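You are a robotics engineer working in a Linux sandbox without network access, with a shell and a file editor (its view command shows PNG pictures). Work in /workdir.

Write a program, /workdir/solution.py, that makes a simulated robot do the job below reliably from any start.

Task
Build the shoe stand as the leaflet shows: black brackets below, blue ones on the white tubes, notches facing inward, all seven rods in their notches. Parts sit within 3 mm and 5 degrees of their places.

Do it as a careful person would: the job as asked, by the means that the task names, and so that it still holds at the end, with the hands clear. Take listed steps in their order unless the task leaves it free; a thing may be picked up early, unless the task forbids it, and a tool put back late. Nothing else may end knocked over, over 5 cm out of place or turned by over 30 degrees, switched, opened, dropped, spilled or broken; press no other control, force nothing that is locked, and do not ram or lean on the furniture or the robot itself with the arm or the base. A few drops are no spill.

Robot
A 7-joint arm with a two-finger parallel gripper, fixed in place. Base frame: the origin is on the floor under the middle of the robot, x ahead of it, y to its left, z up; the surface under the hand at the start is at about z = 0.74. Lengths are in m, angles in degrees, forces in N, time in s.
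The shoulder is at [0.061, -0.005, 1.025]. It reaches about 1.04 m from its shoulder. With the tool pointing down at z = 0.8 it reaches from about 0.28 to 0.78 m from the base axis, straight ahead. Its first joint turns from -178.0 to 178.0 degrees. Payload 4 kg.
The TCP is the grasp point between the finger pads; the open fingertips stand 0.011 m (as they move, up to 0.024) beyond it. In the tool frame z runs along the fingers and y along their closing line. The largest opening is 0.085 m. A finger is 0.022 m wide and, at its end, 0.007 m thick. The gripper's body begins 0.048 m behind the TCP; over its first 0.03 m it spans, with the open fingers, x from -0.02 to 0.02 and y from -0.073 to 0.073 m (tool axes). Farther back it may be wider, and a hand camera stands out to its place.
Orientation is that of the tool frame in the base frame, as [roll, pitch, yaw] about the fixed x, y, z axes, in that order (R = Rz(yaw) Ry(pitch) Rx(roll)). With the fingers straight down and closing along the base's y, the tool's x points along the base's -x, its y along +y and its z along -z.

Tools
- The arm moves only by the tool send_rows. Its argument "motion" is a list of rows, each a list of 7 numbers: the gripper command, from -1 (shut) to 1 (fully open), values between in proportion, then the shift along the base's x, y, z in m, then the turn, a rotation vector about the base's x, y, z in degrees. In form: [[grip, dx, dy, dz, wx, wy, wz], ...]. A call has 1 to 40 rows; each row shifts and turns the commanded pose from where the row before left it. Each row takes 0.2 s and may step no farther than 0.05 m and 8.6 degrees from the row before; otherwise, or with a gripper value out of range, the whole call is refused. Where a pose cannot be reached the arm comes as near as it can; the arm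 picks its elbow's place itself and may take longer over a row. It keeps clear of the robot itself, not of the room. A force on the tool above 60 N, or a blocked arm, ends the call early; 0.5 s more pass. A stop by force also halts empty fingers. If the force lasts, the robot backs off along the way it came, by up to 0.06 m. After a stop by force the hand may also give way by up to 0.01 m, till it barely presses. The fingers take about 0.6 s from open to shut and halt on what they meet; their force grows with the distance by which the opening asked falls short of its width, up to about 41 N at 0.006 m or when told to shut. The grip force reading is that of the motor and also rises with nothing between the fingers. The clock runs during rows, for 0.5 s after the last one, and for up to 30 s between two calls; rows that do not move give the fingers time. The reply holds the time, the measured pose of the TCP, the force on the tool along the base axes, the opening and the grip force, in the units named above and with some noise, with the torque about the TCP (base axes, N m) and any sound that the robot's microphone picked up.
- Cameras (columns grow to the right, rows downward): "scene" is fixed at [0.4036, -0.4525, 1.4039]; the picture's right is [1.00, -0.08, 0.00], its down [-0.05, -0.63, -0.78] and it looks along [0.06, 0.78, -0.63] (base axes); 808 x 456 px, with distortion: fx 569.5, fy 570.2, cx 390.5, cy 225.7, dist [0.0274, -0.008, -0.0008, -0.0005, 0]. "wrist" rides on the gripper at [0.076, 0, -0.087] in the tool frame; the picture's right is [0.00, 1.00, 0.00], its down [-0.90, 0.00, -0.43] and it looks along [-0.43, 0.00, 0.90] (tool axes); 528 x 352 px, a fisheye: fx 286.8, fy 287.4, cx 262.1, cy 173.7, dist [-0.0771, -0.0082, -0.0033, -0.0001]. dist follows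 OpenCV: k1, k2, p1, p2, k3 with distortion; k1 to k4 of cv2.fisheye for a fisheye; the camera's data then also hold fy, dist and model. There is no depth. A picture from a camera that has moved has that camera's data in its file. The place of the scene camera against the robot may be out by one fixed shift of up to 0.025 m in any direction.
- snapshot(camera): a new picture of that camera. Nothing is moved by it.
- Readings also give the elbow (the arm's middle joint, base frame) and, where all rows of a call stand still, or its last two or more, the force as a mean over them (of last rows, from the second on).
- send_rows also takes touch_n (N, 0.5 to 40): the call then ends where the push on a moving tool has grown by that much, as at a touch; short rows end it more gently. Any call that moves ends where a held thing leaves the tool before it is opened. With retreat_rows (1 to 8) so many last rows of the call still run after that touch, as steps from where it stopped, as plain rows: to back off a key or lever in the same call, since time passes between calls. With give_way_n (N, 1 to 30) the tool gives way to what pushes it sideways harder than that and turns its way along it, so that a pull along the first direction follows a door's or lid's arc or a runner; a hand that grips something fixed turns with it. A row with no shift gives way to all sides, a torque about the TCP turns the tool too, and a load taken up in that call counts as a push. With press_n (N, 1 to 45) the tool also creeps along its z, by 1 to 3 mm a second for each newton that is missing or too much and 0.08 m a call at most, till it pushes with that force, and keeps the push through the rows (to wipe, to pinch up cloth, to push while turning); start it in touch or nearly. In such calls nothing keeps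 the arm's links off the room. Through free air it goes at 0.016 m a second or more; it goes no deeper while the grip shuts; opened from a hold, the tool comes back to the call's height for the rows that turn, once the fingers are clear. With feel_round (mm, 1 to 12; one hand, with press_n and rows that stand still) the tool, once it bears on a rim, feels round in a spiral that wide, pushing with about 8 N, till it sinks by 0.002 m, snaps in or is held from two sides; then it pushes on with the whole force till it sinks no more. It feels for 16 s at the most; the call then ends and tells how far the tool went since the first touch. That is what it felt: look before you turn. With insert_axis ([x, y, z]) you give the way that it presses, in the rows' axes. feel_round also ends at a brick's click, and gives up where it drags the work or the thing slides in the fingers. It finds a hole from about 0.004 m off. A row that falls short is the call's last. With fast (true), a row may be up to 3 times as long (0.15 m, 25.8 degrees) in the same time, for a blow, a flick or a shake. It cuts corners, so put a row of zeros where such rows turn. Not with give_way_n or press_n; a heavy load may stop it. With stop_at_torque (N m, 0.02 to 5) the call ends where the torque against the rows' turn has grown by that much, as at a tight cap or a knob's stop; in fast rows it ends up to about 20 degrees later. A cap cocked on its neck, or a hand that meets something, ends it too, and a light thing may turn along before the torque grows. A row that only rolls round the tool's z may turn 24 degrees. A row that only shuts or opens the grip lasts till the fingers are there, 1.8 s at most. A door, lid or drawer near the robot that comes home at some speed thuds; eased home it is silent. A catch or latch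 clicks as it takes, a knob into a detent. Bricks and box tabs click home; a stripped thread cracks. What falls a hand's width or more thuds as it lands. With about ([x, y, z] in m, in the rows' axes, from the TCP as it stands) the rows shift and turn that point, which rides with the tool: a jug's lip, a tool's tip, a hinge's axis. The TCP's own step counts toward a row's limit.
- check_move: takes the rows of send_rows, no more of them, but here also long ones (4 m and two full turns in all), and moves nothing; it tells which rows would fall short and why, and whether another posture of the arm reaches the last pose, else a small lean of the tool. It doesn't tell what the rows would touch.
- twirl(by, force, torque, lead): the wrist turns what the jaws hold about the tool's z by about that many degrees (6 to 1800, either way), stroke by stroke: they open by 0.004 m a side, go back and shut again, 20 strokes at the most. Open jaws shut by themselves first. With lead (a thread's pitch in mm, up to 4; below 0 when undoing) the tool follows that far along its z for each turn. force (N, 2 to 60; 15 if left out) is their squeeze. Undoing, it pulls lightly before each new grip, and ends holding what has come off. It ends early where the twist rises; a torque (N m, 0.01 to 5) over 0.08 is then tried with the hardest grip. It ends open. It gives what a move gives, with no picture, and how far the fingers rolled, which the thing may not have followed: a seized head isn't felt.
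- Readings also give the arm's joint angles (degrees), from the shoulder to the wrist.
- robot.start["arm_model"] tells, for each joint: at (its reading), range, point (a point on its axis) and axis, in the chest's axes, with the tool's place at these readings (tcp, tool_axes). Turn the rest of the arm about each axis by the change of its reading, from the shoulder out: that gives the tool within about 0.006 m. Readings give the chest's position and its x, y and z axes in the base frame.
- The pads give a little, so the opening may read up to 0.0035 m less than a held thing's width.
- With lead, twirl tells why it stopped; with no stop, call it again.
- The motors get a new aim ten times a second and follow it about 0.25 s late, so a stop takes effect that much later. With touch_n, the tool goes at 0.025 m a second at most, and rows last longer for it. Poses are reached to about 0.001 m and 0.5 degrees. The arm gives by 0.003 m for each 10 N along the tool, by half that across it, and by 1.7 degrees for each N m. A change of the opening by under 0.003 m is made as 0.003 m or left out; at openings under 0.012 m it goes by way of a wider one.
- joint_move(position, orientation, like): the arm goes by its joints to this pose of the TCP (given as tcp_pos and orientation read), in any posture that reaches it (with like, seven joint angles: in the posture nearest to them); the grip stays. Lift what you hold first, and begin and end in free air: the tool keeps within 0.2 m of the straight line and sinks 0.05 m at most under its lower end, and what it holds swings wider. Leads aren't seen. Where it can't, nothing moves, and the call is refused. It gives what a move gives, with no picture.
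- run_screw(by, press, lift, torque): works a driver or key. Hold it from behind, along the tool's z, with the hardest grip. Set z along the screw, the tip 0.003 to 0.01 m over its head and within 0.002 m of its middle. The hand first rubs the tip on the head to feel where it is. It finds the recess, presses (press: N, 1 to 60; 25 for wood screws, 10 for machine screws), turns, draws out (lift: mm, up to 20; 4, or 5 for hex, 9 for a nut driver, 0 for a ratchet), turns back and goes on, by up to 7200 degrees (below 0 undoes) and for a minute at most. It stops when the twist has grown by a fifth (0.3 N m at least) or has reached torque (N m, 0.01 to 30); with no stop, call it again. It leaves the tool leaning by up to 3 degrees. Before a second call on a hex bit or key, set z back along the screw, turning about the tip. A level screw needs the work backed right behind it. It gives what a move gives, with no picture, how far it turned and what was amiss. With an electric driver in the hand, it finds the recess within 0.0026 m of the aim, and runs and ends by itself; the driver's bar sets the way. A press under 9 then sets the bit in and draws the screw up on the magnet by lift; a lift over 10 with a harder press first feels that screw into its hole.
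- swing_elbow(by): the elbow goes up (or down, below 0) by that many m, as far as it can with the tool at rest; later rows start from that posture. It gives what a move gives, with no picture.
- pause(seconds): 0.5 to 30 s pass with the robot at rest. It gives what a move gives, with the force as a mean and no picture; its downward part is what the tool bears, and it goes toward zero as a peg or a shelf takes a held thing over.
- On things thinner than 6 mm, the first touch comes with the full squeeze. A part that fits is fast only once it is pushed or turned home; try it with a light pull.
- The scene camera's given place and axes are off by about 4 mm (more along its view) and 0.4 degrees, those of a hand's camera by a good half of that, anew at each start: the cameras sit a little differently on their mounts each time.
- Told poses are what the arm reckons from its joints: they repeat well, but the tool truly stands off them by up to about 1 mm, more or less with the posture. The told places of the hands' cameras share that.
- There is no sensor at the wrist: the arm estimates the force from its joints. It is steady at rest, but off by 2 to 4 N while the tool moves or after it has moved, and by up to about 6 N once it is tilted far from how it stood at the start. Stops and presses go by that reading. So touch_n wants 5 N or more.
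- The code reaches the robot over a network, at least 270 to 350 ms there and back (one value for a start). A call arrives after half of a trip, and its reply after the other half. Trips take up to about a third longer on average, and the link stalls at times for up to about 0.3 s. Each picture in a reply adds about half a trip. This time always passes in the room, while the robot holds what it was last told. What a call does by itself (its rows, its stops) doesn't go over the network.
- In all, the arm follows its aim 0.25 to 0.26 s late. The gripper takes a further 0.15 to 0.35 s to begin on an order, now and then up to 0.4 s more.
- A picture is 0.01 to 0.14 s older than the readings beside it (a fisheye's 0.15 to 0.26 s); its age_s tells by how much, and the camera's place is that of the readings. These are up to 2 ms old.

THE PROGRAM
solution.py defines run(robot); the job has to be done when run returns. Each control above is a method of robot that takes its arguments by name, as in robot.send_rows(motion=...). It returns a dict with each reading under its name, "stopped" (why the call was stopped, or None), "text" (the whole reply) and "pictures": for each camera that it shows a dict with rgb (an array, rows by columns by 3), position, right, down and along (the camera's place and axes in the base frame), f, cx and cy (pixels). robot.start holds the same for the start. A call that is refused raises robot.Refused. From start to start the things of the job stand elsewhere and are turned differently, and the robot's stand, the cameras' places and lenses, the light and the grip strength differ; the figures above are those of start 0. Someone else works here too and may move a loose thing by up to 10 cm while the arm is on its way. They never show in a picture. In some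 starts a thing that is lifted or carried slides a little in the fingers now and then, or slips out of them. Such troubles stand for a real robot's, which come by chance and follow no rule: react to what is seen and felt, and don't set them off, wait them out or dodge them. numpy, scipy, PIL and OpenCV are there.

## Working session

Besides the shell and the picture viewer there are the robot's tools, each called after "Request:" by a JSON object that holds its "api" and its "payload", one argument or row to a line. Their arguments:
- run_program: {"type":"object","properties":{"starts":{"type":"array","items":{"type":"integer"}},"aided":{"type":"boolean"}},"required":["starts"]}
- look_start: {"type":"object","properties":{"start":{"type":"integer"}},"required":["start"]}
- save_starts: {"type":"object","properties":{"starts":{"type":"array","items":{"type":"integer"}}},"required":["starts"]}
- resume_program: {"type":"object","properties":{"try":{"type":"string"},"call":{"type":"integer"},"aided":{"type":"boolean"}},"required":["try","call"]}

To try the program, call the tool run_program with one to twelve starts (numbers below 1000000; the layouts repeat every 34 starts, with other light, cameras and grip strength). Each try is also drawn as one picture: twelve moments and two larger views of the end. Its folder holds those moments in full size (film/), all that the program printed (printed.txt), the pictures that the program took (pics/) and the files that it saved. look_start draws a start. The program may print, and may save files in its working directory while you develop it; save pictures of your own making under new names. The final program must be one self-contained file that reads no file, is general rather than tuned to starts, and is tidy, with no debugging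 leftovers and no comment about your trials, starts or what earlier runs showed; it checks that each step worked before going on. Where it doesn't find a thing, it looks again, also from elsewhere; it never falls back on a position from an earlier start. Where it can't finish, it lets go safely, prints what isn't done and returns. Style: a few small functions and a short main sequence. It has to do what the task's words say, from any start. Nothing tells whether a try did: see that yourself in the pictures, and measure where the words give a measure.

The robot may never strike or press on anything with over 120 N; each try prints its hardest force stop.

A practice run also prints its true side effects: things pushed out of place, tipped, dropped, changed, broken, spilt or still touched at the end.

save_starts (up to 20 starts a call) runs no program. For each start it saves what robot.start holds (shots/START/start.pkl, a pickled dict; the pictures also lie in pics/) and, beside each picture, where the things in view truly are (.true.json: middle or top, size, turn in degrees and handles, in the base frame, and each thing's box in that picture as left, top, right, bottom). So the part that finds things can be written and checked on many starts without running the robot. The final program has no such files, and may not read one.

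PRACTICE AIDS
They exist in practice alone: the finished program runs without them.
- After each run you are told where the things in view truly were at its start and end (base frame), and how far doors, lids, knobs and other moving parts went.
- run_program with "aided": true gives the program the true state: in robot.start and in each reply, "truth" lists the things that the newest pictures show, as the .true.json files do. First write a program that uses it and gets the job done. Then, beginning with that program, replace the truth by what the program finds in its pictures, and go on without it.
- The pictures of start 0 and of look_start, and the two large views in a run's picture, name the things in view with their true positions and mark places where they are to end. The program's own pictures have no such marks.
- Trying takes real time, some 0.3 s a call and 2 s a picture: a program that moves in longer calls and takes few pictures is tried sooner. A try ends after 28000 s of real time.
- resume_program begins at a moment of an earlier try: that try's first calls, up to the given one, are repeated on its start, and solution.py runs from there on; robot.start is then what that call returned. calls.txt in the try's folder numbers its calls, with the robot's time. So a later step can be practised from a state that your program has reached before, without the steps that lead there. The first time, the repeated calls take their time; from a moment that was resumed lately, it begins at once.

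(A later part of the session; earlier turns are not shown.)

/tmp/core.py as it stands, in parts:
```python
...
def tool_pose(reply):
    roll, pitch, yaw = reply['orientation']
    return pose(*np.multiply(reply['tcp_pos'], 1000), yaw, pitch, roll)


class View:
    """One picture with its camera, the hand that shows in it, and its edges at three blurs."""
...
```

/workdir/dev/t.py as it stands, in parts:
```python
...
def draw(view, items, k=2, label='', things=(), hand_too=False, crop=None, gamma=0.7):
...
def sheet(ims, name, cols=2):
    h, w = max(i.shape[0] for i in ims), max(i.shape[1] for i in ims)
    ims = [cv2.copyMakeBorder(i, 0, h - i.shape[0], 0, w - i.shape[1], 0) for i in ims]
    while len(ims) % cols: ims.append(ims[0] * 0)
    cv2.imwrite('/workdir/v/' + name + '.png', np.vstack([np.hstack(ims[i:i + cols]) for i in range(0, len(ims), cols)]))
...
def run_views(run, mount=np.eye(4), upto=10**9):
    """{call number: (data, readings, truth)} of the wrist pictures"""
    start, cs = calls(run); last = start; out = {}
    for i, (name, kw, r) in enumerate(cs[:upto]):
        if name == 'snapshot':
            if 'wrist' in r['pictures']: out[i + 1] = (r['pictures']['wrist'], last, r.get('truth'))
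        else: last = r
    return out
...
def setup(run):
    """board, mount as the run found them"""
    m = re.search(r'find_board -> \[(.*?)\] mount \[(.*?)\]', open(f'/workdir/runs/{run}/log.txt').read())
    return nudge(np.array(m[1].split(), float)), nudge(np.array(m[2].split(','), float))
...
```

Request:
{"api": "run_program", "payload": {
  "starts": [3,6,12,16],
  "aided": true
}}

```text
start 3: the program ran to its end; ended at 693 s after 334 calls; force stops 0; side effects: none; picture: runs/011_start3/film.png
truly, at the start (base frame, m): lower bracket middle [0.564, 0.136, 0.774], turned -45.0 degrees; lower bracket middle [0.604, 0.096, 0.774], turned 135.0 degrees; shelf rod middle [0.279, 0.484, 0.762], turned 45.0 degrees; shelf rod middle [0.257, 0.507, 0.762], turned 45.0 degrees; shelf rod middle [0.234, 0.53, 0.762], turned 45.0 degrees; upright tube middle [0.684, 0.256, 0.821], turned -45.0 degrees; upright tube middle [0.724, 0.216, 0.821], turned -45.0 degrees; upright tube middle [0.764, 0.177, 0.821], turned -45.0 degrees; upright tube middle [0.803, 0.137, 0.821], turned -45.0 degrees; upper bracket middle [0.643, 0.057, 0.774], turned -45.0 degrees; upper bracket middle [0.791, 0.075, 0.774], turned -43.0 degrees; shelf rod middle [0.211, 0.552, 0.762], turned 45.0 degrees; shelf rod middle [0.189, 0.575, 0.762], turned 45.0 degrees; shelf rod middle [0.166, 0.598, 0.762], turned 45.0 degrees; shelf rod middle [0.144, 0.62, 0.762], turned 45.0 degrees; shoe stand kit board middle [0.435, 0.329, 0.755], turned -45.0 degrees
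truly, at the end (base frame, m): lower bracket middle [0.357, 0.456, 0.778], turned -45.0 degrees; lower bracket middle [0.562, 0.252, 0.778], turned 135.0 degrees; shelf rod middle [0.496, 0.391, 0.786], turned -45.0 degrees; shelf rod middle [0.46, 0.355, 0.786], turned -45.0 degrees; shelf rod middle [0.423, 0.318, 0.786], turned -45.0 degrees; upright tube middle [0.421, 0.52, 0.855], turned -15.0 degrees; upright tube middle [0.293, 0.393, 0.855], turned -15.0 degrees; upright tube middle [0.499, 0.188, 0.855], turned -14.0 degrees; upright tube middle [0.626, 0.316, 0.855], turned -15.0 degrees; upper bracket middle [0.357, 0.457, 0.932], turned -45.0 degrees; upper bracket middle [0.563, 0.252, 0.932], turned 135.0 degrees; shelf rod middle [0.502, 0.398, 0.94], turned -45.0 degrees; shelf rod middle [0.474, 0.369, 0.94], turned -45.0 degrees; shelf rod middle [0.445, 0.341, 0.94], turned -45.0 degrees; shelf rod middle [0.417, 0.313, 0.94], turned -45.0 degrees
The shoe stand is built.

start 6: the program ran to its end; ended at 669 s after 335 calls; force stops 0; side effects: none; picture: runs/011_start6/film.png
truly, at the start (base frame, m): lower bracket middle [0.342, 0.24, 0.774], turned -144.0 degrees; lower bracket middle [0.498, 0.202, 0.774], turned 135.0 degrees; shelf rod middle [0.173, 0.59, 0.762], turned 45.0 degrees; shelf rod middle [0.151, 0.613, 0.762], turned 45.0 degrees; shelf rod middle [0.128, 0.636, 0.762], turned 45.0 degrees; upright tube middle [0.578, 0.362, 0.821], turned -45.0 degrees; upright tube middle [0.618, 0.322, 0.821], turned -45.0 degrees; upright tube middle [0.658, 0.283, 0.821], turned -45.0 degrees; upright tube middle [0.697, 0.243, 0.821], turned -45.0 degrees; upper bracket middle [0.537, 0.163, 0.774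], turned -45.0 degrees; upper bracket middle [0.628, 0.126, 0.771], turned -14.0 degrees; shelf rod middle [0.105, 0.658, 0.762], turned 45.0 degrees; shelf rod middle [0.083, 0.681, 0.762], turned 45.0 degrees; shelf rod middle [0.06, 0.704, 0.762], turned 45.0 degrees; shelf rod middle [0.037, 0.726, 0.762], turned 45.0 degrees; shoe stand kit board middle [0.329, 0.435, 0.755], turned -45.0 degrees
truly, at the end (base frame, m): lower bracket middle [0.252, 0.562, 0.778], turned -45.0 degrees; lower bracket middle [0.456, 0.357, 0.778], turned 135.0 degrees; shelf rod middle [0.391, 0.496, 0.786], turned 135.0 degrees; shelf rod middle [0.354, 0.459, 0.786], turned 135.0 degrees; shelf rod middle [0.317, 0.423, 0.786], turned 135.0 degrees; upright tube middle [0.315, 0.625, 0.855], turned -15.0 degrees; upright tube middle [0.188, 0.498, 0.855], turned 15.0 degrees; upright tube middle [0.393, 0.293, 0.855], turned -45.0 degrees; upright tube middle [0.52, 0.421, 0.855], turned -45.0 degrees; upper bracket middle [0.252, 0.562, 0.932], turned -45.0 degrees; upper bracket middle [0.456, 0.357, 0.932], turned 135.0 degrees; shelf rod middle [0.397, 0.502, 0.94], turned 135.0 degrees; shelf rod middle [0.368, 0.474, 0.94], turned 135.0 degrees; shelf rod middle [0.34, 0.445, 0.94], turned 135.0 degrees; shelf rod middle [0.311, 0.418, 0.94], turned 135.0 degrees
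The shoe stand is built.

start 12: the program ran to its end; ended at 412 s after 143 calls; force stops 0; side effects: none; picture: runs/011_start12/film.png
truly, at the start (base frame, m): lower bracket middle [0.402, 0.209, 0.774], turned -39.0 degrees; lower bracket middle [0.462, 0.167, 0.774], turned 135.0 degrees; shelf rod middle [0.138, 0.555, 0.762], turned 45.0 degrees; shelf rod middle [0.115, 0.578, 0.762], turned 45.0 degrees; shelf rod middle [0.093, 0.6, 0.762], turned 45.0 degrees; upright tube middle [0.543, 0.327, 0.821], turned -45.0 degrees; upright tube middle [0.583, 0.287, 0.821], turned -45.0 degrees; upright tube middle [0.622, 0.247, 0.821], turned -45.0 degrees; upright tube middle [0.662, 0.208, 0.821], turned -45.0 degrees; upper bracket middle [0.502, 0.127, 0.774], turned -45.0 degrees; upper bracket middle [0.638, 0.075, 0.752], turned -45.0 degrees; shelf rod middle [0.07, 0.623, 0.762], turned 45.0 degrees; shelf rod middle [0.047, 0.646, 0.762], turned 45.0 degrees; shelf rod middle [0.025, 0.668, 0.762], turned 45.0 degrees; shelf rod middle [0.002, 0.691, 0.762], turned 45.0 degrees; shoe stand kit board middle [0.293, 0.4, 0.755], turned -45.0 degrees
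truly, at the end (base frame, m): lower bracket middle [0.38, 0.252, 0.774], turned -32.0 degrees; lower bracket middle [0.462, 0.167, 0.774], turned 135.0 degrees; shelf rod middle [0.138, 0.555, 0.762], turned 45.0 degrees; shelf rod middle [0.115, 0.578, 0.762], turned 45.0 degrees; shelf rod middle [0.093, 0.6, 0.762], turned 45.0 degrees; upright tube middle [0.543, 0.327, 0.821], turned -45.0 degrees; upright tube middle [0.583, 0.287, 0.821], turned -45.0 degrees; upright tube middle [0.622, 0.247, 0.821], turned -45.0 degrees; upright tube middle [0.662, 0.208, 0.821], turned -45.0 degrees; upper bracket middle [0.502, 0.127, 0.774], turned -45.0 degrees; upper bracket middle [0.638, 0.075, 0.752], turned -45.0 degrees; shelf rod middle [0.07, 0.623, 0.762], turned 45.0 degrees; shelf rod middle [0.047, 0.646, 0.762], turned 45.0 degrees; shelf rod middle [0.025, 0.668, 0.762], turned 45.0 degrees; shelf rod middle [0.002, 0.691, 0.762], turned 45.0 degrees; base pan middle [0.318, 0.424, 0.76], turned -45.0 degrees
Looking again: stopped in row 4: the held thing left the tool; the commanded pose is now the measured one
Looking again: the black is not where it was
Looking again: the black is not where it was
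Looking again: the black is not where it was
Looking again: the fingers met something beside the black
Looking again: the black is not where it was
Not done: black, black, rod, rod, rod, tube, tube, tube, tube, blue, blue, rod, rod, rod, rod

start 16: the program ran to its end; ended at 1066 s after 433 calls; force stops 0; side effects: none; picture: runs/011_start16/film.png
truly, at the start (base frame, m): lower bracket middle [0.529, 0.171, 0.774], turned -45.0 degrees; lower bracket middle [0.569, 0.132, 0.774], turned 135.0 degrees; shelf rod middle [0.244, 0.52, 0.762], turned 45.0 degrees; shelf rod middle [0.221, 0.542, 0.762], turned 45.0 degrees; shelf rod middle [0.199, 0.565, 0.762], turned 45.0 degrees; upright tube middle [0.649, 0.291, 0.821], turned -45.0 degrees; upright tube middle [0.689, 0.252, 0.821], turned -45.0 degrees; upright tube middle [0.728, 0.212, 0.821], turned -45.0 degrees; upright tube middle [0.768, 0.173, 0.821], turned -45.0 degrees; upper bracket middle [0.608, 0.092, 0.774], turned -45.0 degrees; upper bracket middle [0.648, 0.052, 0.774], turned 135.0 degrees; shelf rod middle [0.176, 0.588, 0.762], turned 45.0 degrees; shelf rod middle [0.153, 0.61, 0.762], turned 45.0 degrees; shelf rod middle [0.131, 0.633, 0.762], turned 45.0 degrees; shelf rod middle [0.108, 0.655, 0.762], turned 45.0 degrees; shoe stand kit board middle [0.4, 0.364, 0.755], turned -45.0 degrees
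truly, at the end (base frame, m): lower bracket middle [0.332, 0.486, 0.778], turned -39.0 degrees; lower bracket middle [0.558, 0.303, 0.778], turned 141.0 degrees; shelf rod middle [0.477, 0.435, 0.772], turned 141.0 degrees; shelf rod middle [0.446, 0.396, 0.772], turned 141.0 degrees; shelf rod middle [0.413, 0.355, 0.772], turned 142.0 degrees; upright tube middle [0.389, 0.555, 0.855], turned -10.0 degrees; upright tube middle [0.275, 0.416, 0.855], turned -9.0 degrees; upright tube middle [0.448, 0.248, 0.765], turned -176.0 degrees; upright tube middle [0.501, 0.234, 0.855], turned -15.0 degrees; upper bracket middle [0.608, 0.092, 0.774], turned -45.0 degrees; upper bracket middle [0.648, 0.052, 0.774], turned 135.0 degrees; shelf rod middle [0.176, 0.588, 0.762], turned 45.0 degrees; shelf rod middle [0.153, 0.61, 0.762], turned 45.0 degrees; shelf rod middle [0.131, 0.633, 0.762], turned 45.0 degrees; shelf rod middle [0.108, 0.656, 0.762], turned 45.0 degrees
Looking again: stopped in row 4: the held thing left the tool; the commanded pose is now the measured one
Looking again: the tube would not go in
Looking again: the tube is not where it was put
Looking again: no tube is within reach
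Looking again: no tube is within reach
Looking again: no tube is within reach
Looking again: no tube is within reach
Looking again: no tube is within reach
Looking again: no tube is within reach
Looking again: no tube is within reach
Not done: tube, blue, blue, rod, rod, rod, rod
```

```bash
cd /workdir
grep -v "      fit" runs/011_start16/log.txt | grep -v "swing_elbow" | sed 's/; the commanded pose.*//' | cut -c1-175 | head -64
```

```text
[0 t0 c0] find_board 
[14 t29 c6] find_board -> [399.1 364.4 740.4   0.   -0.  -45. ] mount [-0.77, 0.66, 0.43, 0.2, 0.27, 0.13]
[14 t29 c6] survey 
[28 t49 c129] survey -> 15 parts, undone 15 pan [-0.  0.  0.] rpy[ 0.  0. -0.]
     black [283.8 -44.6  33.7] rpy[ -0.1  -0.2 180. ]
     black [227.8 -44.6  33. ] rpy[ 0.1  0.2 -0.3]
     blue [340.6 -44.7  33.1] rpy[ 0.1 -2.6 -0. ]
     blue [395.5 -44.6  33.7] rpy[  0.1   0.1 179.8]
[28 t49 c129] pick black [227.8 -44.6  33. ] rpy[ 0.1  0.2 -0.3] cost 0.0 tool [227.9 -44.6  45. ] rpy[-179.8  -20.1   89.6]
[35 t91 c130]    rows 12 ['touch_n'] [227.3 -45.   45.5] F [1.9, -0.1, 1.6] w 0.0333 
[37 t94 c130] place black [-145.   35.   38.] rpy[ 0.  0. -0.] w 20.8 tool [-145.    35.2   50.1] rpy[180.  -20.1  90. ]
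[43 t104 c130]    rows 12 ['touch_n'] [-144.7   35.7   49.5] F [-0.4, -0.1, 3.7] w 0.0208 stopped in row 12: touch
[43 t104 c130] release 
[48 t109 c133] release -> black [-145.   35.   38.] rpy[ 0.  0. -0.] pan [-0.  0.  0.] rpy[ 0.  0. -0.] undone 14
[48 t109 c133] pick black [283.8 -44.6  33.7] rpy[ -0.1  -0.2 180. ] cost 0.0 tool [283.8 -44.7  45.7] rpy[-179.8  -20.1   89.9]
[55 t126 c134]    rows 12 ['touch_n'] [283.8 -45.6  46.1] F [1.2, 1.1, 0.7] w 0.0333 
[57 t129 c134] place black [145.  35.  38.] rpy[  0.   0. 180.] w 20.8 tool [145.   34.6  50.5] rpy[180.  -19.8  90. ]
[63 t140 c135]    rows 13 ['touch_n'] [145.1  35.4  50.4] F [1.9, 0.2, 1.7] w 0.0208 stopped in row 13: touch
[63 t140 c135] release 
[68 t144 c138] release -> black [145.  35.  38.] rpy[  0.   0. 180.] pan [-0.  0.  0.] rpy[ 0.  0. -0.] undone 13
[68 t144 c138] pick rod [-220.    0.   22.] ax[-90.  90.] cost 0.0 tool [-220.    -4.4   34.2] rpy[-180.  -20.   90.]
[75 t160 c139]    rows 12 ['touch_n'] [-219.9   -4.7   33.8] F [0.5, 0.9, 1.8] w 0.024 
[77 t163 c139] place rod [ 0. 87. 46.] ax[-0. 90.] w 12.2 tool [ 4.5 87.  58. ] rpy[-180.   -19.8  180. ]
[82 t173 c139]    rows 12 ['touch_n'] [ 5.3 87.3 57.9] F [-0.3, -0.7, 2.7] w 0.0122 stopped in row 12: touch
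[82 t173 c139] release 
[87 t178 c142] release -> rod [ 0. 87. 46.] ax[-0. 90.] pan [-0.  0.  0.] rpy[ 0.  0. -0.] undone 12
[87 t178 c143] pick rod [-252.    0.   22.] ax[-90.  90.] cost 0.0 tool [-252.    -4.4   34.2] rpy[-180.  -20.   90.]
[94 t195 c143]    rows 12 ['touch_n'] [-252.3   -4.5   33.4] F [2.0, -0.3, 0.9] w 0.0237 
[96 t198 c143]    rows 4 [] [-252.1   -5.    87.8] F [0.7, 1.3, 0.1] w 0.0 stopped in row 4: the held thing left the tool
[96 t198 c143] MISHAP in pick stopped in row 4: the held thing left the tool
[98 t201 c143] survey 
[112 t221 c179] survey -> 15 parts, undone 12 pan [-0.  0.  0.] rpy[ 0.  0. -0.]
     blue [340.5 -44.6  33.1] rpy[ 0.1 -2.8  0. ]
     blue [395.7 -44.5  33.1] rpy[  0.1   0.2 179.9]
[112 t221 c179] pick rod [-252.    0.   22.] ax[-90.  90.] cost 0.0 tool [-252.    -4.4   34.2] rpy[-180.  -20.   90.]
[119 t266 c179]    rows 12 ['touch_n'] [-251.5   -3.2   33.5] F [2.3, 0.6, 2.2] w 0.0237 
[121 t269 c179] place rod [ 0. 35. 46.] ax[-0. 90.] w 12.2 tool [ 3.3 35.  57.7] rpy[-180.   -20.3  180. ]
[126 t280 c179]    rows 13 ['touch_n'] [ 3.8 35.6 57.9] F [1.2, 0.7, 1.6] w 0.0122 stopped in row 13: touch
[126 t280 c179] release 
[131 t285 c183] release -> rod [ 0. 35. 46.] ax[-0. 90.] pan [-0.  0.  0.] rpy[ 0.  0. -0.] undone 11
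[131 t285 c183] pick rod [-284.    0.   22.] ax[-90.  90.] cost 0.0 tool [-284.    -4.4   34.2] rpy[-180.  -20.   90.]
[138 t302 c184]    rows 12 ['touch_n'] [-284.2   -4.3   34.7] F [1.3, 0.3, 1.2] w 0.0237 
[140 t305 c184] place rod [  0. -17.  46.] ax[-0. 90.] w 12.2 tool [  4.3 -17.   58.7] rpy[-180.   -19.6  180. ]
[145 t316 c184]    rows 12 ['touch_n'] [  3.7 -16.8  58.6] F [0.2, 0.7, 1.4] w 0.0122 stopped in row 12: touch
[145 t316 c184] release 
[150 t321 c189] release -> rod [  0. -17.  46.] ax[ 0. 90.] pan [-0.  0.  0.] rpy[ 0.  0. -0.] undone 10
[150 t321 c189] pick tube [228. 125.  81.] ax[-110.8    0. ] cost 0.0 tool [228. 125. 141.] rpy[180. -20.  75.]
[158 t341 c190]    rows 12 ['touch_n'] [228.9 124.5 141.1] F [1.5, 1.4, 1.9] w 0.0294 
[160 t344 c190] place tube [-145.  125.  115.] ax[-110.8    0. ] w 13.1 tool [-144.9  124.7  175.1] rpy[180. -20. 105.]
[166 t354 c190]    rows 13 ['touch_n'] [-144.5  124.7  175. ] F [1.2, 1.9, 1.5] w 0.0131 stopped in row 13: touch
[166 t354 c190] release 
[171 t359 c196] release -> tube [-145.  125.  115.] ax[-110.8    0. ] pan [-0.  0.  0.] rpy[ 0.  0. -0.] undone 9
[171 t359 c196] pick tube [284. 125.  81.] ax[-110.8    0. ] cost 0.0 tool [284. 125. 141.] rpy[180. -20.  75.]
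[178 t379 c196]    rows 12 ['touch_n'] [283.7 125.4 140.7] F [1.2, 0.2, 1.7] w 0.0301 
[180 t382 c196] place tube [-145.  -55.  115.] ax[-110.8    0. ] w 13.1 tool [-145.2  -54.4  174.9] rpy[180. -20. 105.]
[186 t394 c197]    rows 13 ['touch_n'] [-145.2  -54.3  174.8] F [1.2, 2.5, 2.3] w 0.0131 stopped in row 13: touch
[186 t394 c197] release 
[191 t399 c207] release -> tube [-145.  -55.  115.] ax[-154.1    0. ] pan [-0.  0.  0.] rpy[ 0.  0. -0.] undone 8
[191 t399 c207] pick tube [340. 125.  81.] ax[-110.8    0. ] cost 0.0 tool [340. 125. 141.] rpy[180. -20.  75.]
[198 t422 c208]    rows 12 ['touch_n'] [339.7 125.  140.7] F [1.4, 0.7, 3.4] w 0.0301 
[200 t425 c208] place tube [145. -55. 115.] ax[-110.8    0. ] w 12.8 tool [145.  -55.  174.8] rpy[180. -20.  75.]
[206 t434 c208]    rows 12 ['touch_n'] [145.1 -54.2 192.5] F [2.4, 2.9, 0.8] w 0.0128 stopped in row 6: touch
[210 t439 c208]    rows 12 ['touch_n'] [146.6 -51.  192.2] F [1.2, 1.1, 3.0] w 0.0128 stopped in row 6: touch
[214 t444 c208]    rows 13 ['touch_n'] [144.9 -58.1 192.1] F [2.3, 1.3, 1.0] w 0.0128 stopped in row 7: touch
```

```bash
cd /workdir && grep -v "      fit" runs/011_start12/log.txt | grep -v "swing_elbow\|  blue" | sed 's/; the commanded pose.*//' | cut -c1-165 | head -48
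```

```text
[0 t0 c0] find_board 
[14 t28 c6] find_board -> [293.4 399.5 740.   -0.   -0.  -45. ] mount [0.74, -0.46, 0.3, 0.11, -0.16, -0.07]
[14 t28 c6] survey 
[28 t49 c103] survey -> 15 parts, undone 15 pan [0. 0. 0.] rpy[0. 0. 0.]
     black [210.7 -58.1  32.8] rpy[0.1 0.9 5.9]
     black [283.9 -45.2  33.5] rpy[   0.    -0.3 -180. ]
[28 t49 c103] pick black [210.7 -58.1  32.8] rpy[0.1 0.9 5.9] cost 0.7 tool [210.9 -58.1  44.8] rpy[-179.1  -10.1   95.7]
[35 t92 c104]    rows 12 ['touch_n'] [211.1 -57.8  46.4] F [0.6, -0.6, 1.9] w 0.0329 
[37 t96 c104] place black [-145.   35.   38.] rpy[0. 0. 0.] w 20.8 tool [-145.    35.7   50.5] rpy[180.  -10.1  90. ]
[39 t98 c104]    rows 10 [] [ 95.7 -27.6 105.5] F [-0.8, -1.2, 0.0] w 0.0 stopped in row 4: the held thing left the tool
[39 t98 c104] MISHAP in place stopped in row 4: the held thing left the tool
[41 t101 c104] survey 
[55 t120 c163] survey -> 15 parts, undone 15 pan [0. 0. 0.] rpy[0. 0. 0.]
     black [284.  -45.2  34.2] rpy[ -0.1   0.2 180. ]
     black [162.1 -45.   23.9] rpy[ -12.8   84.8 -178.1]
[55 t120 c163] pick black [162.1 -45.   23.9] rpy[ -12.8   84.8 -178.1] cost 12.0 tool [122.6  37.1  53.6] rpy[ 178.7   24.9 -165.9]
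[60 t159 c164] MISHAP in pick the black is not where it was
[61 t162 c164] survey 
[75 t183 c226] survey -> 15 parts, undone 15 pan [0. 0. 0.] rpy[0. 0. 0.]
     black [284.2 -45.1  33.6] rpy[  -0.2    0.  -180. ]
     black [162.1 -45.1  23.7] rpy[ -12.7   85.1 -178. ]
[75 t183 c226] pick black [162.1 -45.1  23.7] rpy[ -12.7   85.1 -178. ] cost 12.0 tool [122.4  37.   53.3] rpy[ 178.8   25.2 -165.9]
[80 t221 c228] MISHAP in pick the black is not where it was
[81 t225 c228] survey 
[95 t244 c290] survey -> 15 parts, undone 15 pan [0. 0. 0.] rpy[0. 0. 0.]
     black [284.  -45.1  34. ] rpy[  -0.1    0.2 -180. ]
     black [162.  -45.2  24. ] rpy[ -11.8   84.7 -177.1]
[95 t244 c290] pick black [162.  -45.2  24. ] rpy[ -11.8   84.7 -177.1] cost 12.0 tool [122.5  37.   53.7] rpy[ 178.8   24.8 -165.9]
[100 t283 c291] MISHAP in pick the black is not where it was
[101 t286 c291] survey 
[115 t306 c352] survey -> 15 parts, undone 15 pan [0. 0. 0.] rpy[0. 0. 0.]
     black [283.9 -45.   34.2] rpy[ -0.1   0.2 180. ]
     black [161.9 -45.1  23.4] rpy[ 20.1 -85.4  -5.7]
[115 t306 c352] pick black [161.9 -45.1  23.4] rpy[ 20.1 -85.4  -5.7] cost 12.0 tool [ 167.1 -137.4   48.6] rpy[-178.2  -25.6   13.6]
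[122 t348 c353]    rows 12 ['touch_n'] [ 166.6 -139.3   67.2] F [1.7, -1.7, 0.3] w 0.0336 stopped in row 7: touch
[122 t348 c353] MISHAP in pick the fingers met something beside the black
[123 t349 c353] survey 
[137 t369 c412] survey -> 15 parts, undone 15 pan [0. 0. 0.] rpy[0. 0. 0.]
     black [284.4 -45.   34.1] rpy[  0.    0.3 179.9]
     black [162.6 -44.7  23.2] rpy[ -10.3   83.5 -175.3]
[137 t369 c412] pick black [162.6 -44.7  23.2] rpy[ -10.3   83.5 -175.3] cost 12.0 tool [123.1  37.3  53.4] rpy[ 178.7   23.6 -165.5]
[142 t408 c414] MISHAP in pick the black is not where it was
[143 t412 c414] END
```

```bash
cd /workdir && awk '/^\[200 t425/,/^\[262 /' runs/011_start16/log.txt | grep -v "swing_elbow" | sed 's/; the commanded pose.*//' | grep -v "6 v" | cut -c1-165 | head -50
cd dev; cat > t9.py <<'EOF'
from t import *
run='011_start16'
B,M=setup(run); rv=run_views(run)
for k in [k for k in rv if 195<k<250]:
    d,r,truth=rv[k]
    print(k, 'tcp',(inv(B)@tool_pose(r))[:3,3], ' '.join(f"{x['name'].split()[0][:3]}{(inv(B)@np.r_[np.multiply(x['centre'],1000),1])[:3]}t{x.get('tilt')}" for x in truth if x['name']=='base pan' or x['name']=='upright tube' and (inv(B)@np.r_[np.multiply(x['centre'],1000),1])[0]>0 ))
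EOF
python t9.py
```

```text
[200 t425 c208] place tube [145. -55. 115.] ax[-110.8    0. ] w 12.8 tool [145.  -55.  174.8] rpy[180. -20.  75.]
[204 t430 c208]       fit tube 1 v [144.9 -54.5 169.2] ax[94.3  0.3] moved [ 0.3  0.1  0.  -0.  -0.1  0. ] q 0.32 s 27 HAND
[204 t430 c208]       fit tube 1 v [145.2 -53.3 177.2] ax[-107.3    1.6] moved [-0.4  0.1  7.9  0.  -2.  -0. ] q 0.39 s 36 HAND
[206 t434 c208]    rows 12 ['touch_n'] [145.1 -54.2 192.5] F [2.4, 2.9, 0.8] w 0.0128 stopped in row 6: touch
[208 t435 c208]       fit tube 1 v [144.8 -56.1 160. ] ax[8.8 0.2] moved [ 0.   0.2  0.1  0.  -0.  -0. ] q 0.30 s 23 HAND
[208 t435 c208]       fit tube 1 v [145.1 -54.4 160.7] ax[-98.9   2. ] moved [-0.1  0.2  0.8  0.1 -2.1 -0. ] q 0.42 s 37 HAND
[210 t439 c208]    rows 12 ['touch_n'] [146.6 -51.  192.2] F [1.2, 1.1, 3.0] w 0.0128 stopped in row 6: touch
[212 t440 c208]       fit tube 1 v [145.8 -51.9 159.9] ax[-138.9    0.2] moved [ 0.6  0.1 -0.2  0.1 -0.2  0. ] q 0.39 s 33 HAND
[212 t440 c208]       fit tube 1 v [145.7 -52.1 157.1] ax[-126.6    0.4] moved [ 0.2  0.2 -2.9  0.  -0.3  0. ] q 0.43 s 38 HAND
[214 t444 c208]    rows 13 ['touch_n'] [144.9 -58.1 192.1] F [2.3, 1.3, 1.0] w 0.0128 stopped in row 7: touch
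[216 t445 c208]       fit tube 1 v [144.5 -57.6 160.2] ax[159.8   0.2] moved [ 0.6  0.  -0.1 -0.  -0.  -0. ] q 0.32 s 25 HAND
[216 t445 c208]       fit tube 1 v [144.9 -55.7 153.4] ax[-109.1    2.7] moved [ 0.1  0.1 -6.9  0.  -2.7 -0. ] q 0.47 s 43 HAND
[218 t449 c208]    rows 12 ['touch_n'] [147.4 -48.5 192. ] F [2.5, 1.5, 1.0] w 0.0128 stopped in row 8: touch
[220 t450 c208]       fit tube 1 v [146.7 -50.7 161.2] ax[101.5   0.3] moved [-0.4 -0.1  0.1 -0.1  0.1 -0. ] q 0.35 s 28 HAND
[220 t450 c208]       fit tube 1 v [146.8 -50.5 157.8] ax[82.1  1.2] moved [ 0.7 -0.1 -3.3 -0.1  1.1 -0. ] q 0.40 s 34 HAND
[222 t454 c208]    rows 12 ['touch_n'] [143.1 -60.1 197.9] F [3.3, 2.1, 0.1] w 0.0128 stopped in row 6: touch
[223 t456 c208] MISHAP in place the tube would not go in
[223 t456 c208] place tube [340. 125.  81.] ax[-154.1    0. ] w 12.8 tool [340.  125.  140.8] rpy[180. -20.  75.]
[226 t459 c209]       fit tube 1 v [339.4 125.4 136.5] ax[-53.7   0.1] moved [ 0.2  0.4 -0.1  0.  -0.   0. ] q 0.10 s -3 HAND
[226 t459 c209]       fit tube 1 v [340.1 127.4 142.6] ax[-104.6    2.5] moved [-0.3  0.2  6.   0.  -2.5  0. ] q 0.23 s 14 HAND
[228 t464 c209]    rows 13 ['touch_n'] [339.8 125.9 157.8] F [1.6, 0.9, 2.2] w 0.0131 stopped in row 8: touch
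[230 t465 c209]       fit tube 1 v [340.  124.9 125.8] ax[-69.9   0.4] moved [ 0.5  0.  -0.1  0.  -0.1  0. ] q 0.11 s -1 HAND
[230 t465 c209]       fit tube 1 v [340.6 126.4 130.3] ax[-99.9   2.4] moved [ 0.2 -0.1  4.3  0.  -2.2 -0. ] q 0.24 s 16 HAND
[232 t469 c209]    rows 13 ['touch_n'] [341.  128.1 156.3] F [1.4, 0.2, 1.2] w 0.0131 stopped in row 7: touch
[234 t470 c209]       fit tube 1 v [340.8 128.2 126.1] ax[-76.3   0.4] moved [ 0.7  0.  -0.1 -0.  -0.2 -0. ] q 0.20 s 11 HAND
[234 t470 c209]       fit tube 1 v [340.8 128.4 125.5] ax[-94.2   1. ] moved [ 0.3  0.1 -0.8 -0.  -0.9 -0. ] q 0.23 s 14 HAND
[236 t474 c209]    rows 13 ['touch_n'] [339.  122.3 155.1] F [3.5, 1.1, 0.9] w 0.0131 stopped in row 8: touch
[238 t476 c209]       fit tube 1 v [339.3 121.5 126.5] ax[85.7  0.4] moved [ 0.1  0.   0.1  0.  -0.1 -0. ] q 0.10 s -3 HAND
[238 t476 c209]       fit tube 1 v [339.9 124.7 119.9] ax[-105.8    2.8] moved [ 0.7  0.2 -6.6  0.1 -3.2  0. ] q 0.23 s 13 HAND
[240 t480 c209]    rows 12 ['touch_n'] [341.8 130.3 151.9] F [1.6, 3.1, 1.1] w 0.0131 stopped in row 10: touch
[240 t480 c209] release 
[245 t485 c209]       fit tube 2 v [340.4 126.2  80.9] ax[-146.2    0.1] moved [ 1.3 -0.1 -0.1 -0.1 -0.1 -0. ] q 0.04 s -18 
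[245 t485 c209]       fit tube 2 v [342.6 126.7  79.8] ax[-33.3   3.5] moved [ 2.4 -2.1 -1.2  3.3 -1.1  0. ] q 0.21 s 20 
[245 t485 c210]       fit tube 2 v [340.9 126.6 -34. ] ax[146.7   0.4] moved [   1.8   -0.4 -115.    -0.4    0.1   -0. ] q 0.39 s 53 
[245 t485 c210] release -> tube [340.9 126.6 -34. ] ax[146.7   0.4] pan [-0.  0.  0.] rpy[ 0.  0. -0.] undone 8
[246 t487 c210] survey 
[260 t508 c249]       fit tube 4 v [113.6 189.2  65.6] ax[ 59.9 151.2] moved [-0.1  1.2 -6.4  1.3 -1.4 -0. ] q 0.21 s 46 
[260 t508 c249]       fit tube 4 v [312.4 155.4  14.8] ax[-107.8   89. ] moved [-3.  -0.2  6.7  0.  -2.2  0. ] q 0.38 s 138 
[260 t508 c251]       fit black 4 v [120.2  83.  117.3] rpy[ 91.6 -54.1  24.7] moved [ 2.3 12.6 14.  -1.7 -2.5 -1.1] q 0.11 s -11 
[260 t508 c252]       fit black 4 v [ 96.2  97.7 123.3] rpy[-94.1 -51.4  29.8] moved [ -0.7 -27.5  10.4  -3.3  -0.7   3.8] q 0.13 s 8 
[260 t508 c252]       fit black 4 v [ 92.7  93.9 122.2] rpy[ 38.1   1.3 120.7] moved [ 8.7 30.9 -4.4  3.4  2.1  0.7] q 0.15 s 36 
[260 t508 c253]       fit black 4 v [95.7 97.7 96.2] rpy[-142.3   -6.7  120.7] moved [ 10.7 -12.4  23.2   3.1   4.4  -5.4] q 0.13 s 9 
[260 t508 c253]       fit black 4 v [ 96.1  98.2 121.3] rpy[  91.    50.1 -152.9] moved [ 2.2 26.3 10.9  2.3 -1.1  5.2] q 0.14 s 20 
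[260 t508 c254]       fit black 4 v [101.9  73.  113.5] rpy[ -95.5   53.  -160.9] moved [ 12.7 -27.5  13.9   2.4   5.9  -2. ] q 0.12 s -5 
[260 t508 c254]       fit black 4 v [84.7 90.6 76.9] rpy[136.5  11.1 -71.2] moved [ -9.8  12.1  46.5  -7.8 -14.9   0.7] q 0.22 s 98 
[260 t508 c255]       fit black 4 v [ 97.7 100.2  90.7] rpy[-35.7   3.8 -54.3] moved [-11.9  -6.8 -26.   -1.2  -0.8   7.8] q 0.08 s -51 
[260 t508 c256]       fit black 4 v [218.2  97.3  67.4] rpy[-152.2  -89.  -141.5] moved [-9.1 -7.6 -4.   3.7 -1.   0.5] q 0.09 s -44 
[260 t508 c256]       fit black 4 v [211.8  87.5  71.4] rpy[  19.9  -87.4 -129.9] moved [-5.1  6.4 -7.7  7.3  2.6 -0.7] q 0.08 s -55 
[260 t508 c257]       fit black 4 v [195.1  96.9  65.2] rpy[ 4.5 -2.1 66.8] moved [ -7.   12.8 -11.4   4.6  -2.1   4.2] q 0.12 s -7 
[260 t508 c257]       fit black 4 v [195.8  96.6  70.2] rpy[-177.3   -3.4   67. ] moved [ -7.  -12.    6.4   2.8   3.3  -4.5] q 0.12 s 3 
196 tcp [339.7 125.3 193.8] upr[340.3 124.8  80.6]t0 upr[396.2 125.5  80.6]t0
204 tcp [144.9 -54.7 229. ] upr[145.2 -54.8 151.6]t0 upr[396.2 125.5  80.6]t0 bas[ 0.2 35.  19.6]t0
208 tcp [145.2 -56.1 211.7] upr[144.5 -55.5 133.6]t0 upr[396.2 125.5  80.6]t0 bas[ 0.2 35.  19.6]t0
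212 tcp [145.9 -52.5 211.1] upr[145.9 -54.1 133.6]t1 upr[396.2 125.5  80.6]t0 bas[ 0.2 35.  19.6]t0
216 tcp [144.5 -58.6 211.5] upr[145.2 -57.6 133.6]t2 upr[396.2 125.5  80.6]t0 bas[ 0.2 35.  19.6]t0
220 tcp [147.1 -50.3 219.2] upr[146.6 -53.4 140.6]t2 upr[396.2 125.5  80.6]t0 bas[ 0.2 35.  19.6]t0
226 tcp [339.8 124.9 196.4] upr[338.2 117.  118.6]t7 upr[396.2 125.5  80.6]t0
230 tcp [340.3 123.9 179.8] upr[337.5 112.1 102.6]t11 upr[396.2 125.5  80.6]t0
234 tcp [340.8 126.7 175.8] upr[336.1 110.7  98.6]t14 upr[396.2 125.5  80.6]t0
238 tcp [339.3 121.1 176. ] upr[334.7 102.2  99.6]t17 upr[396.2 125.5  80.6]t0
243 tcp [341.2 129.5 207.2] upr[313.5 157.3  11.6]t90 upr[396.2 125.5  80.6]t0
245 tcp [341.5 129.3 272.3] upr[313.5 157.3  11.6]t90 upr[396.2 125.5  80.6]t0
```

```bash
cd /workdir/dev; cat > t13.py <<'EOF'
from t import *
ims=[]
B,M=setup('011_start12'); rv=run_views('011_start12')
for k in (58,60,51,49):
    k=min(rv,key=lambda j:abs(j-k)); d,r,truth=rv[k]; ims.append(draw(View(d,r,M),[],1.5,'12:'+str(k)))
print([x for x in rv[60][2] if x['name']=='lower bracket'])
B,M=setup('011_start16'); rv=run_views('011_start16')
for k in (184,204):
    k=min(rv,key=lambda j:abs(j-k)); d,r,truth=rv[k]; ims.append(draw(View(d,r,M),[],1.5,'16:'+str(k)))
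sheet(ims,'a',2)
EOF
python t13.py
```

```text
[{'name': 'lower bracket', 'centre': [0.379, 0.252, 0.774], 'size': [0.024, 0.202, 0.056], 'yaw': -32.0, 'tilt': 55, 'foot_top_z': [0.746, 0.802]}, {'name': 'lower bracket', 'centre': [0.462, 0.167, 0.774], 'size': [0.024, 0.202, 0.056], 'yaw': 135.0, 'tilt': 0, 'foot_top_z': [0.746, 0.802]}]
```

View /workdir/v/a.png

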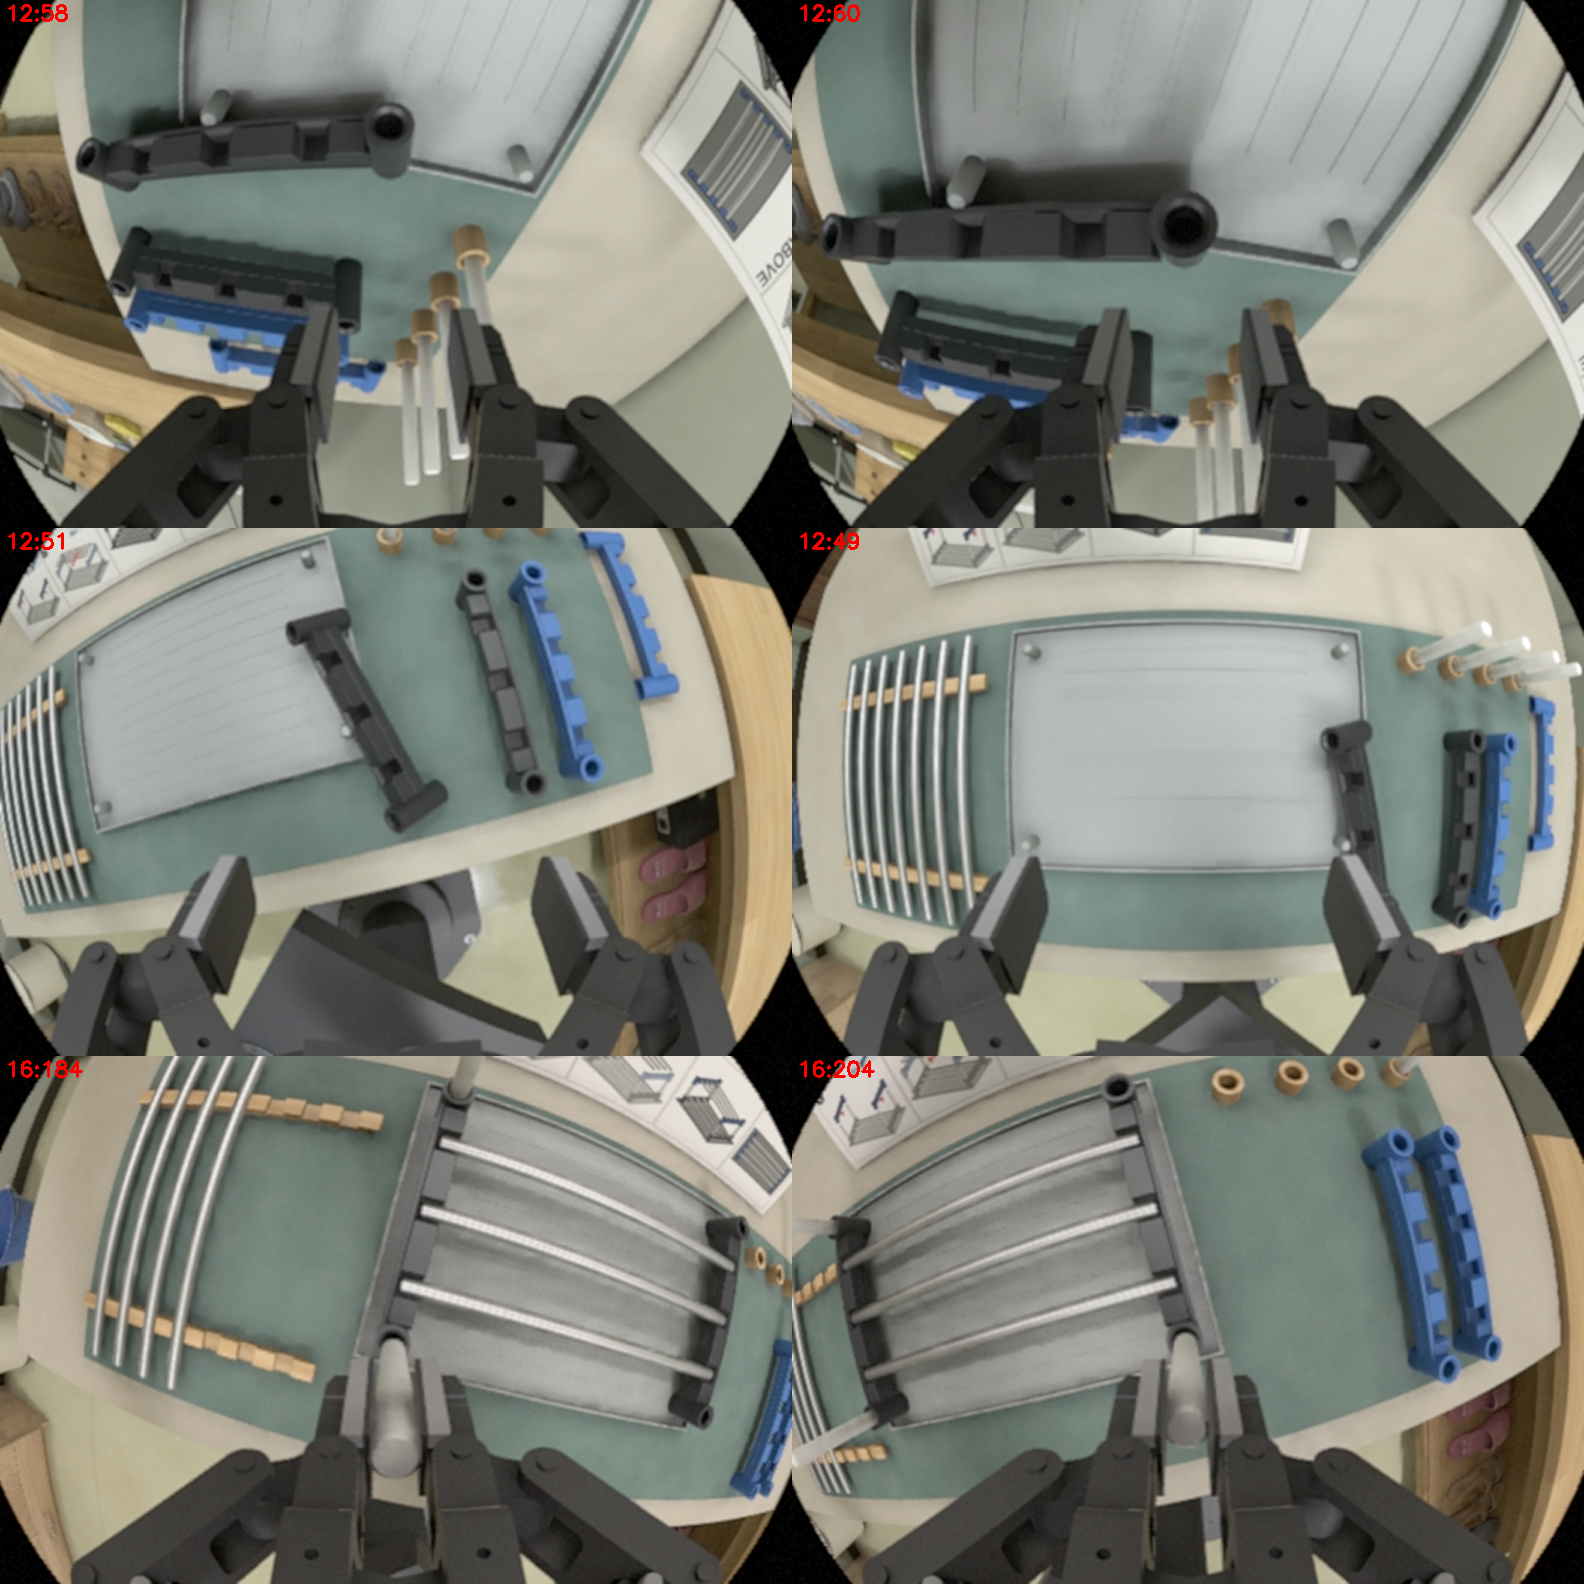

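```bash
cd /workdir && awk '/^\[260 t508 c2[0-9]*\] survey ->/,0' runs/011_start16/log.txt | head -1; awk '/^\[246 t487/,0' runs/011_start16/log.txt | grep -v "swing_elbow" | sed 's/; the commanded pose.*//' | grep -v "[4621] v .*[0-9] $" | grep -v "  blue" | cut -c1-170 | head -44
```

```text
[246 t487 c210] survey 
[270 t555 c387] survey -> 15 parts, undone 9 pan [14.4 18.6 -0. ] rpy[-0.  -0.   5.8]
     black [221.2 113.7  39.9] rpy[  -0.4    5.4 -120.8]
     tube [312.9 157.   14.6] ax[-107.8   88.5]
[270 t555 c388] pick black [221.2 113.7  39.9] rpy[  -0.4    5.4 -120.8] cost 3.8 tool [246.5  97.3  51.7] rpy[174.3 -20.3 151.3]
[277 t601 c389]    rows 12 ['touch_n'] [247.2  97.1  52.6] F [0.5, 1.4, 2.2] w 0.0333 
[279 t604 c389] place black [155.2  68.   38. ] rpy[   0.     0.  -174.2] w 20.8 tool [158.2  38.1  50.4] rpy[180.  -20.3  95.8]
[283 t609 c389]       fit black 1 v [154.2  67.9  92.7] rpy[   0.4   -0.1 -174.1] moved [-1.   0.1  0.5 -0.   0.   0. ] q 0.55 s 80 HAND
[283 t609 c389]       fit black 1 v [154.2  67.9  92.9] rpy[   0.7   -0.1 -174.1] moved [-1.   0.1  0.9 -0.   0.3  0. ] q 0.55 s 81 HAND
[285 t614 c389]    rows 13 ['touch_n'] [158.1  39.6  50. ] F [2.9, 0.7, 2.1] w 0.0208 stopped in row 13: touch
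[285 t614 c389] release 
[290 t619 c396] release -> black [155.3  68.9  38. ] rpy[  -0.     0.  -174.2] pan [14.6 19.4 -0. ] rpy[ 0.  -0.   5.8] undone 8
[290 t619 c396] pick tube [312.9 157.   14.6] ax[-107.8   88.5] cost 9.0 tool [284.7  91.5  35.2] rpy[157.5 -26.6  83.2]
[297 t636 c397]    rows 12 ['touch_n'] [283.7  90.6  35.5] F [1.7, -0.9, 4.0] w 0.0198 
[299 t640 c397] place tube [164.4 -20.6 115. ] ax[-89.3   0. ] w 12.8 tool [145.2 -25.8 187.3] rpy[ 180.    60.3 -165. ]
[303 t648 c397]       fit tube 1 v [163.4 -19.9 170.5] ax[-68.2   0.3] moved [-0.  -0.3  0.1 -0.1  0.   0. ] q 0.21 s 8 HAND
[303 t648 c397]       fit tube 1 v [169.6 -18.4 168.8] ax[-161.3    4.2] moved [-1.1 -0.2 -3.3 -0.1  4.2  0. ] q 0.26 s 14 HAND
[305 t652 c397]    rows 12 ['touch_n'] [145.6 -25.7 214.2] F [4.7, 0.6, 1.5] w 0.0128 stopped in row 7: touch
[307 t653 c397]       fit tube 1 v [163.9 -21.3 160.5] ax[93.1  0.1] moved [-0.  -0.1  0.3 -0.1  0.   0. ] q 0.28 s 16 HAND
[307 t653 c397]       fit tube 1 v [170.  -19.8 143.9] ax[-166.2    4. ] moved [ -1.1  -0.  -18.   -0.1   4.1  -0. ] q 0.34 s 26 HAND
[309 t659 c397]    rows 13 ['touch_n'] [141.6 -27.3 201.1] F [3.2, -0.4, -0.2] w 0.0128 
[309 t659 c397] release 
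[314 t664 c398] MISHAP in release the tube is not where it was put
[315 t667 c398] survey 
[328 t687 c444] survey -> 15 parts, undone 8 pan [14.6 19.4 -0. ] rpy[ 0.  -0.   5.8]
     tube [-24.3 206.6   9.8] ax[176.3  94.2]
[328 t687 c445] pick tube [396. 125.  81.] ax[-110.8    0. ] cost 0.0 tool [396. 125. 141.] rpy[180. -20.  45.]
[335 t728 c445]    rows 12 ['touch_n'] [396.2 124.9 140.8] F [1.6, 1.7, 1.8] w 0.0294 
[337 t732 c445] place tube [164.4 -20.6 115. ] ax[-89.3   0. ] w 13.1 tool [164.4 -20.6 174.9] rpy[-180.   -19.9   75. ]
[341 t736 c445]       fit tube 1 v [164.5 -18.7 169.7] ax[-8.3  0.2] moved [ 0.4  0.4 -0.3  0.1  0.   0. ] q 0.36 s 29 HAND
[341 t736 c445]       fit tube 1 v [164.5 -18.9 168.9] ax[-30.3   0.2] moved [ 0.1  0.4 -1.1  0.1 -0.1 -0. ] q 0.36 s 29 HAND
[343 t741 c445]    rows 12 ['touch_n'] [164.4 -20.8 174.6] F [1.4, 1.6, 0.6] w 0.0131 stopped in row 12: touch
[343 t741 c445] release 
[348 t746 c456] release -> tube [164.4 -20.6 115. ] ax[-89.3   0. ] pan [14.6 19.4 -0. ] rpy[ 0.  -0.   5.8] undone 7
[349 t758 c456] survey 
[362 t776 c498] survey -> 15 parts, undone 7 pan [14.6 19.4 -0. ] rpy[ 0.  -0.   5.8]
     tube [-24.3 206.6   9.8] ax[176.3  94.2]
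[363 t808 c498] survey 
[376 t827 c538] survey -> 15 parts, undone 7 pan [14.6 19.4 -0. ] rpy[ 0.  -0.   5.8]
     tube [-24.6 206.7   9.9] ax[176.4  94.2]
[377 t859 c538] survey 
[390 t878 c577] survey -> 15 parts, undone 7 pan [14.6 19.4 -0. ] rpy[ 0.  -0.   5.8]
     tube [-24.6 206.7   9.9] ax[176.4  94.2]
[391 t910 c577] survey 
```

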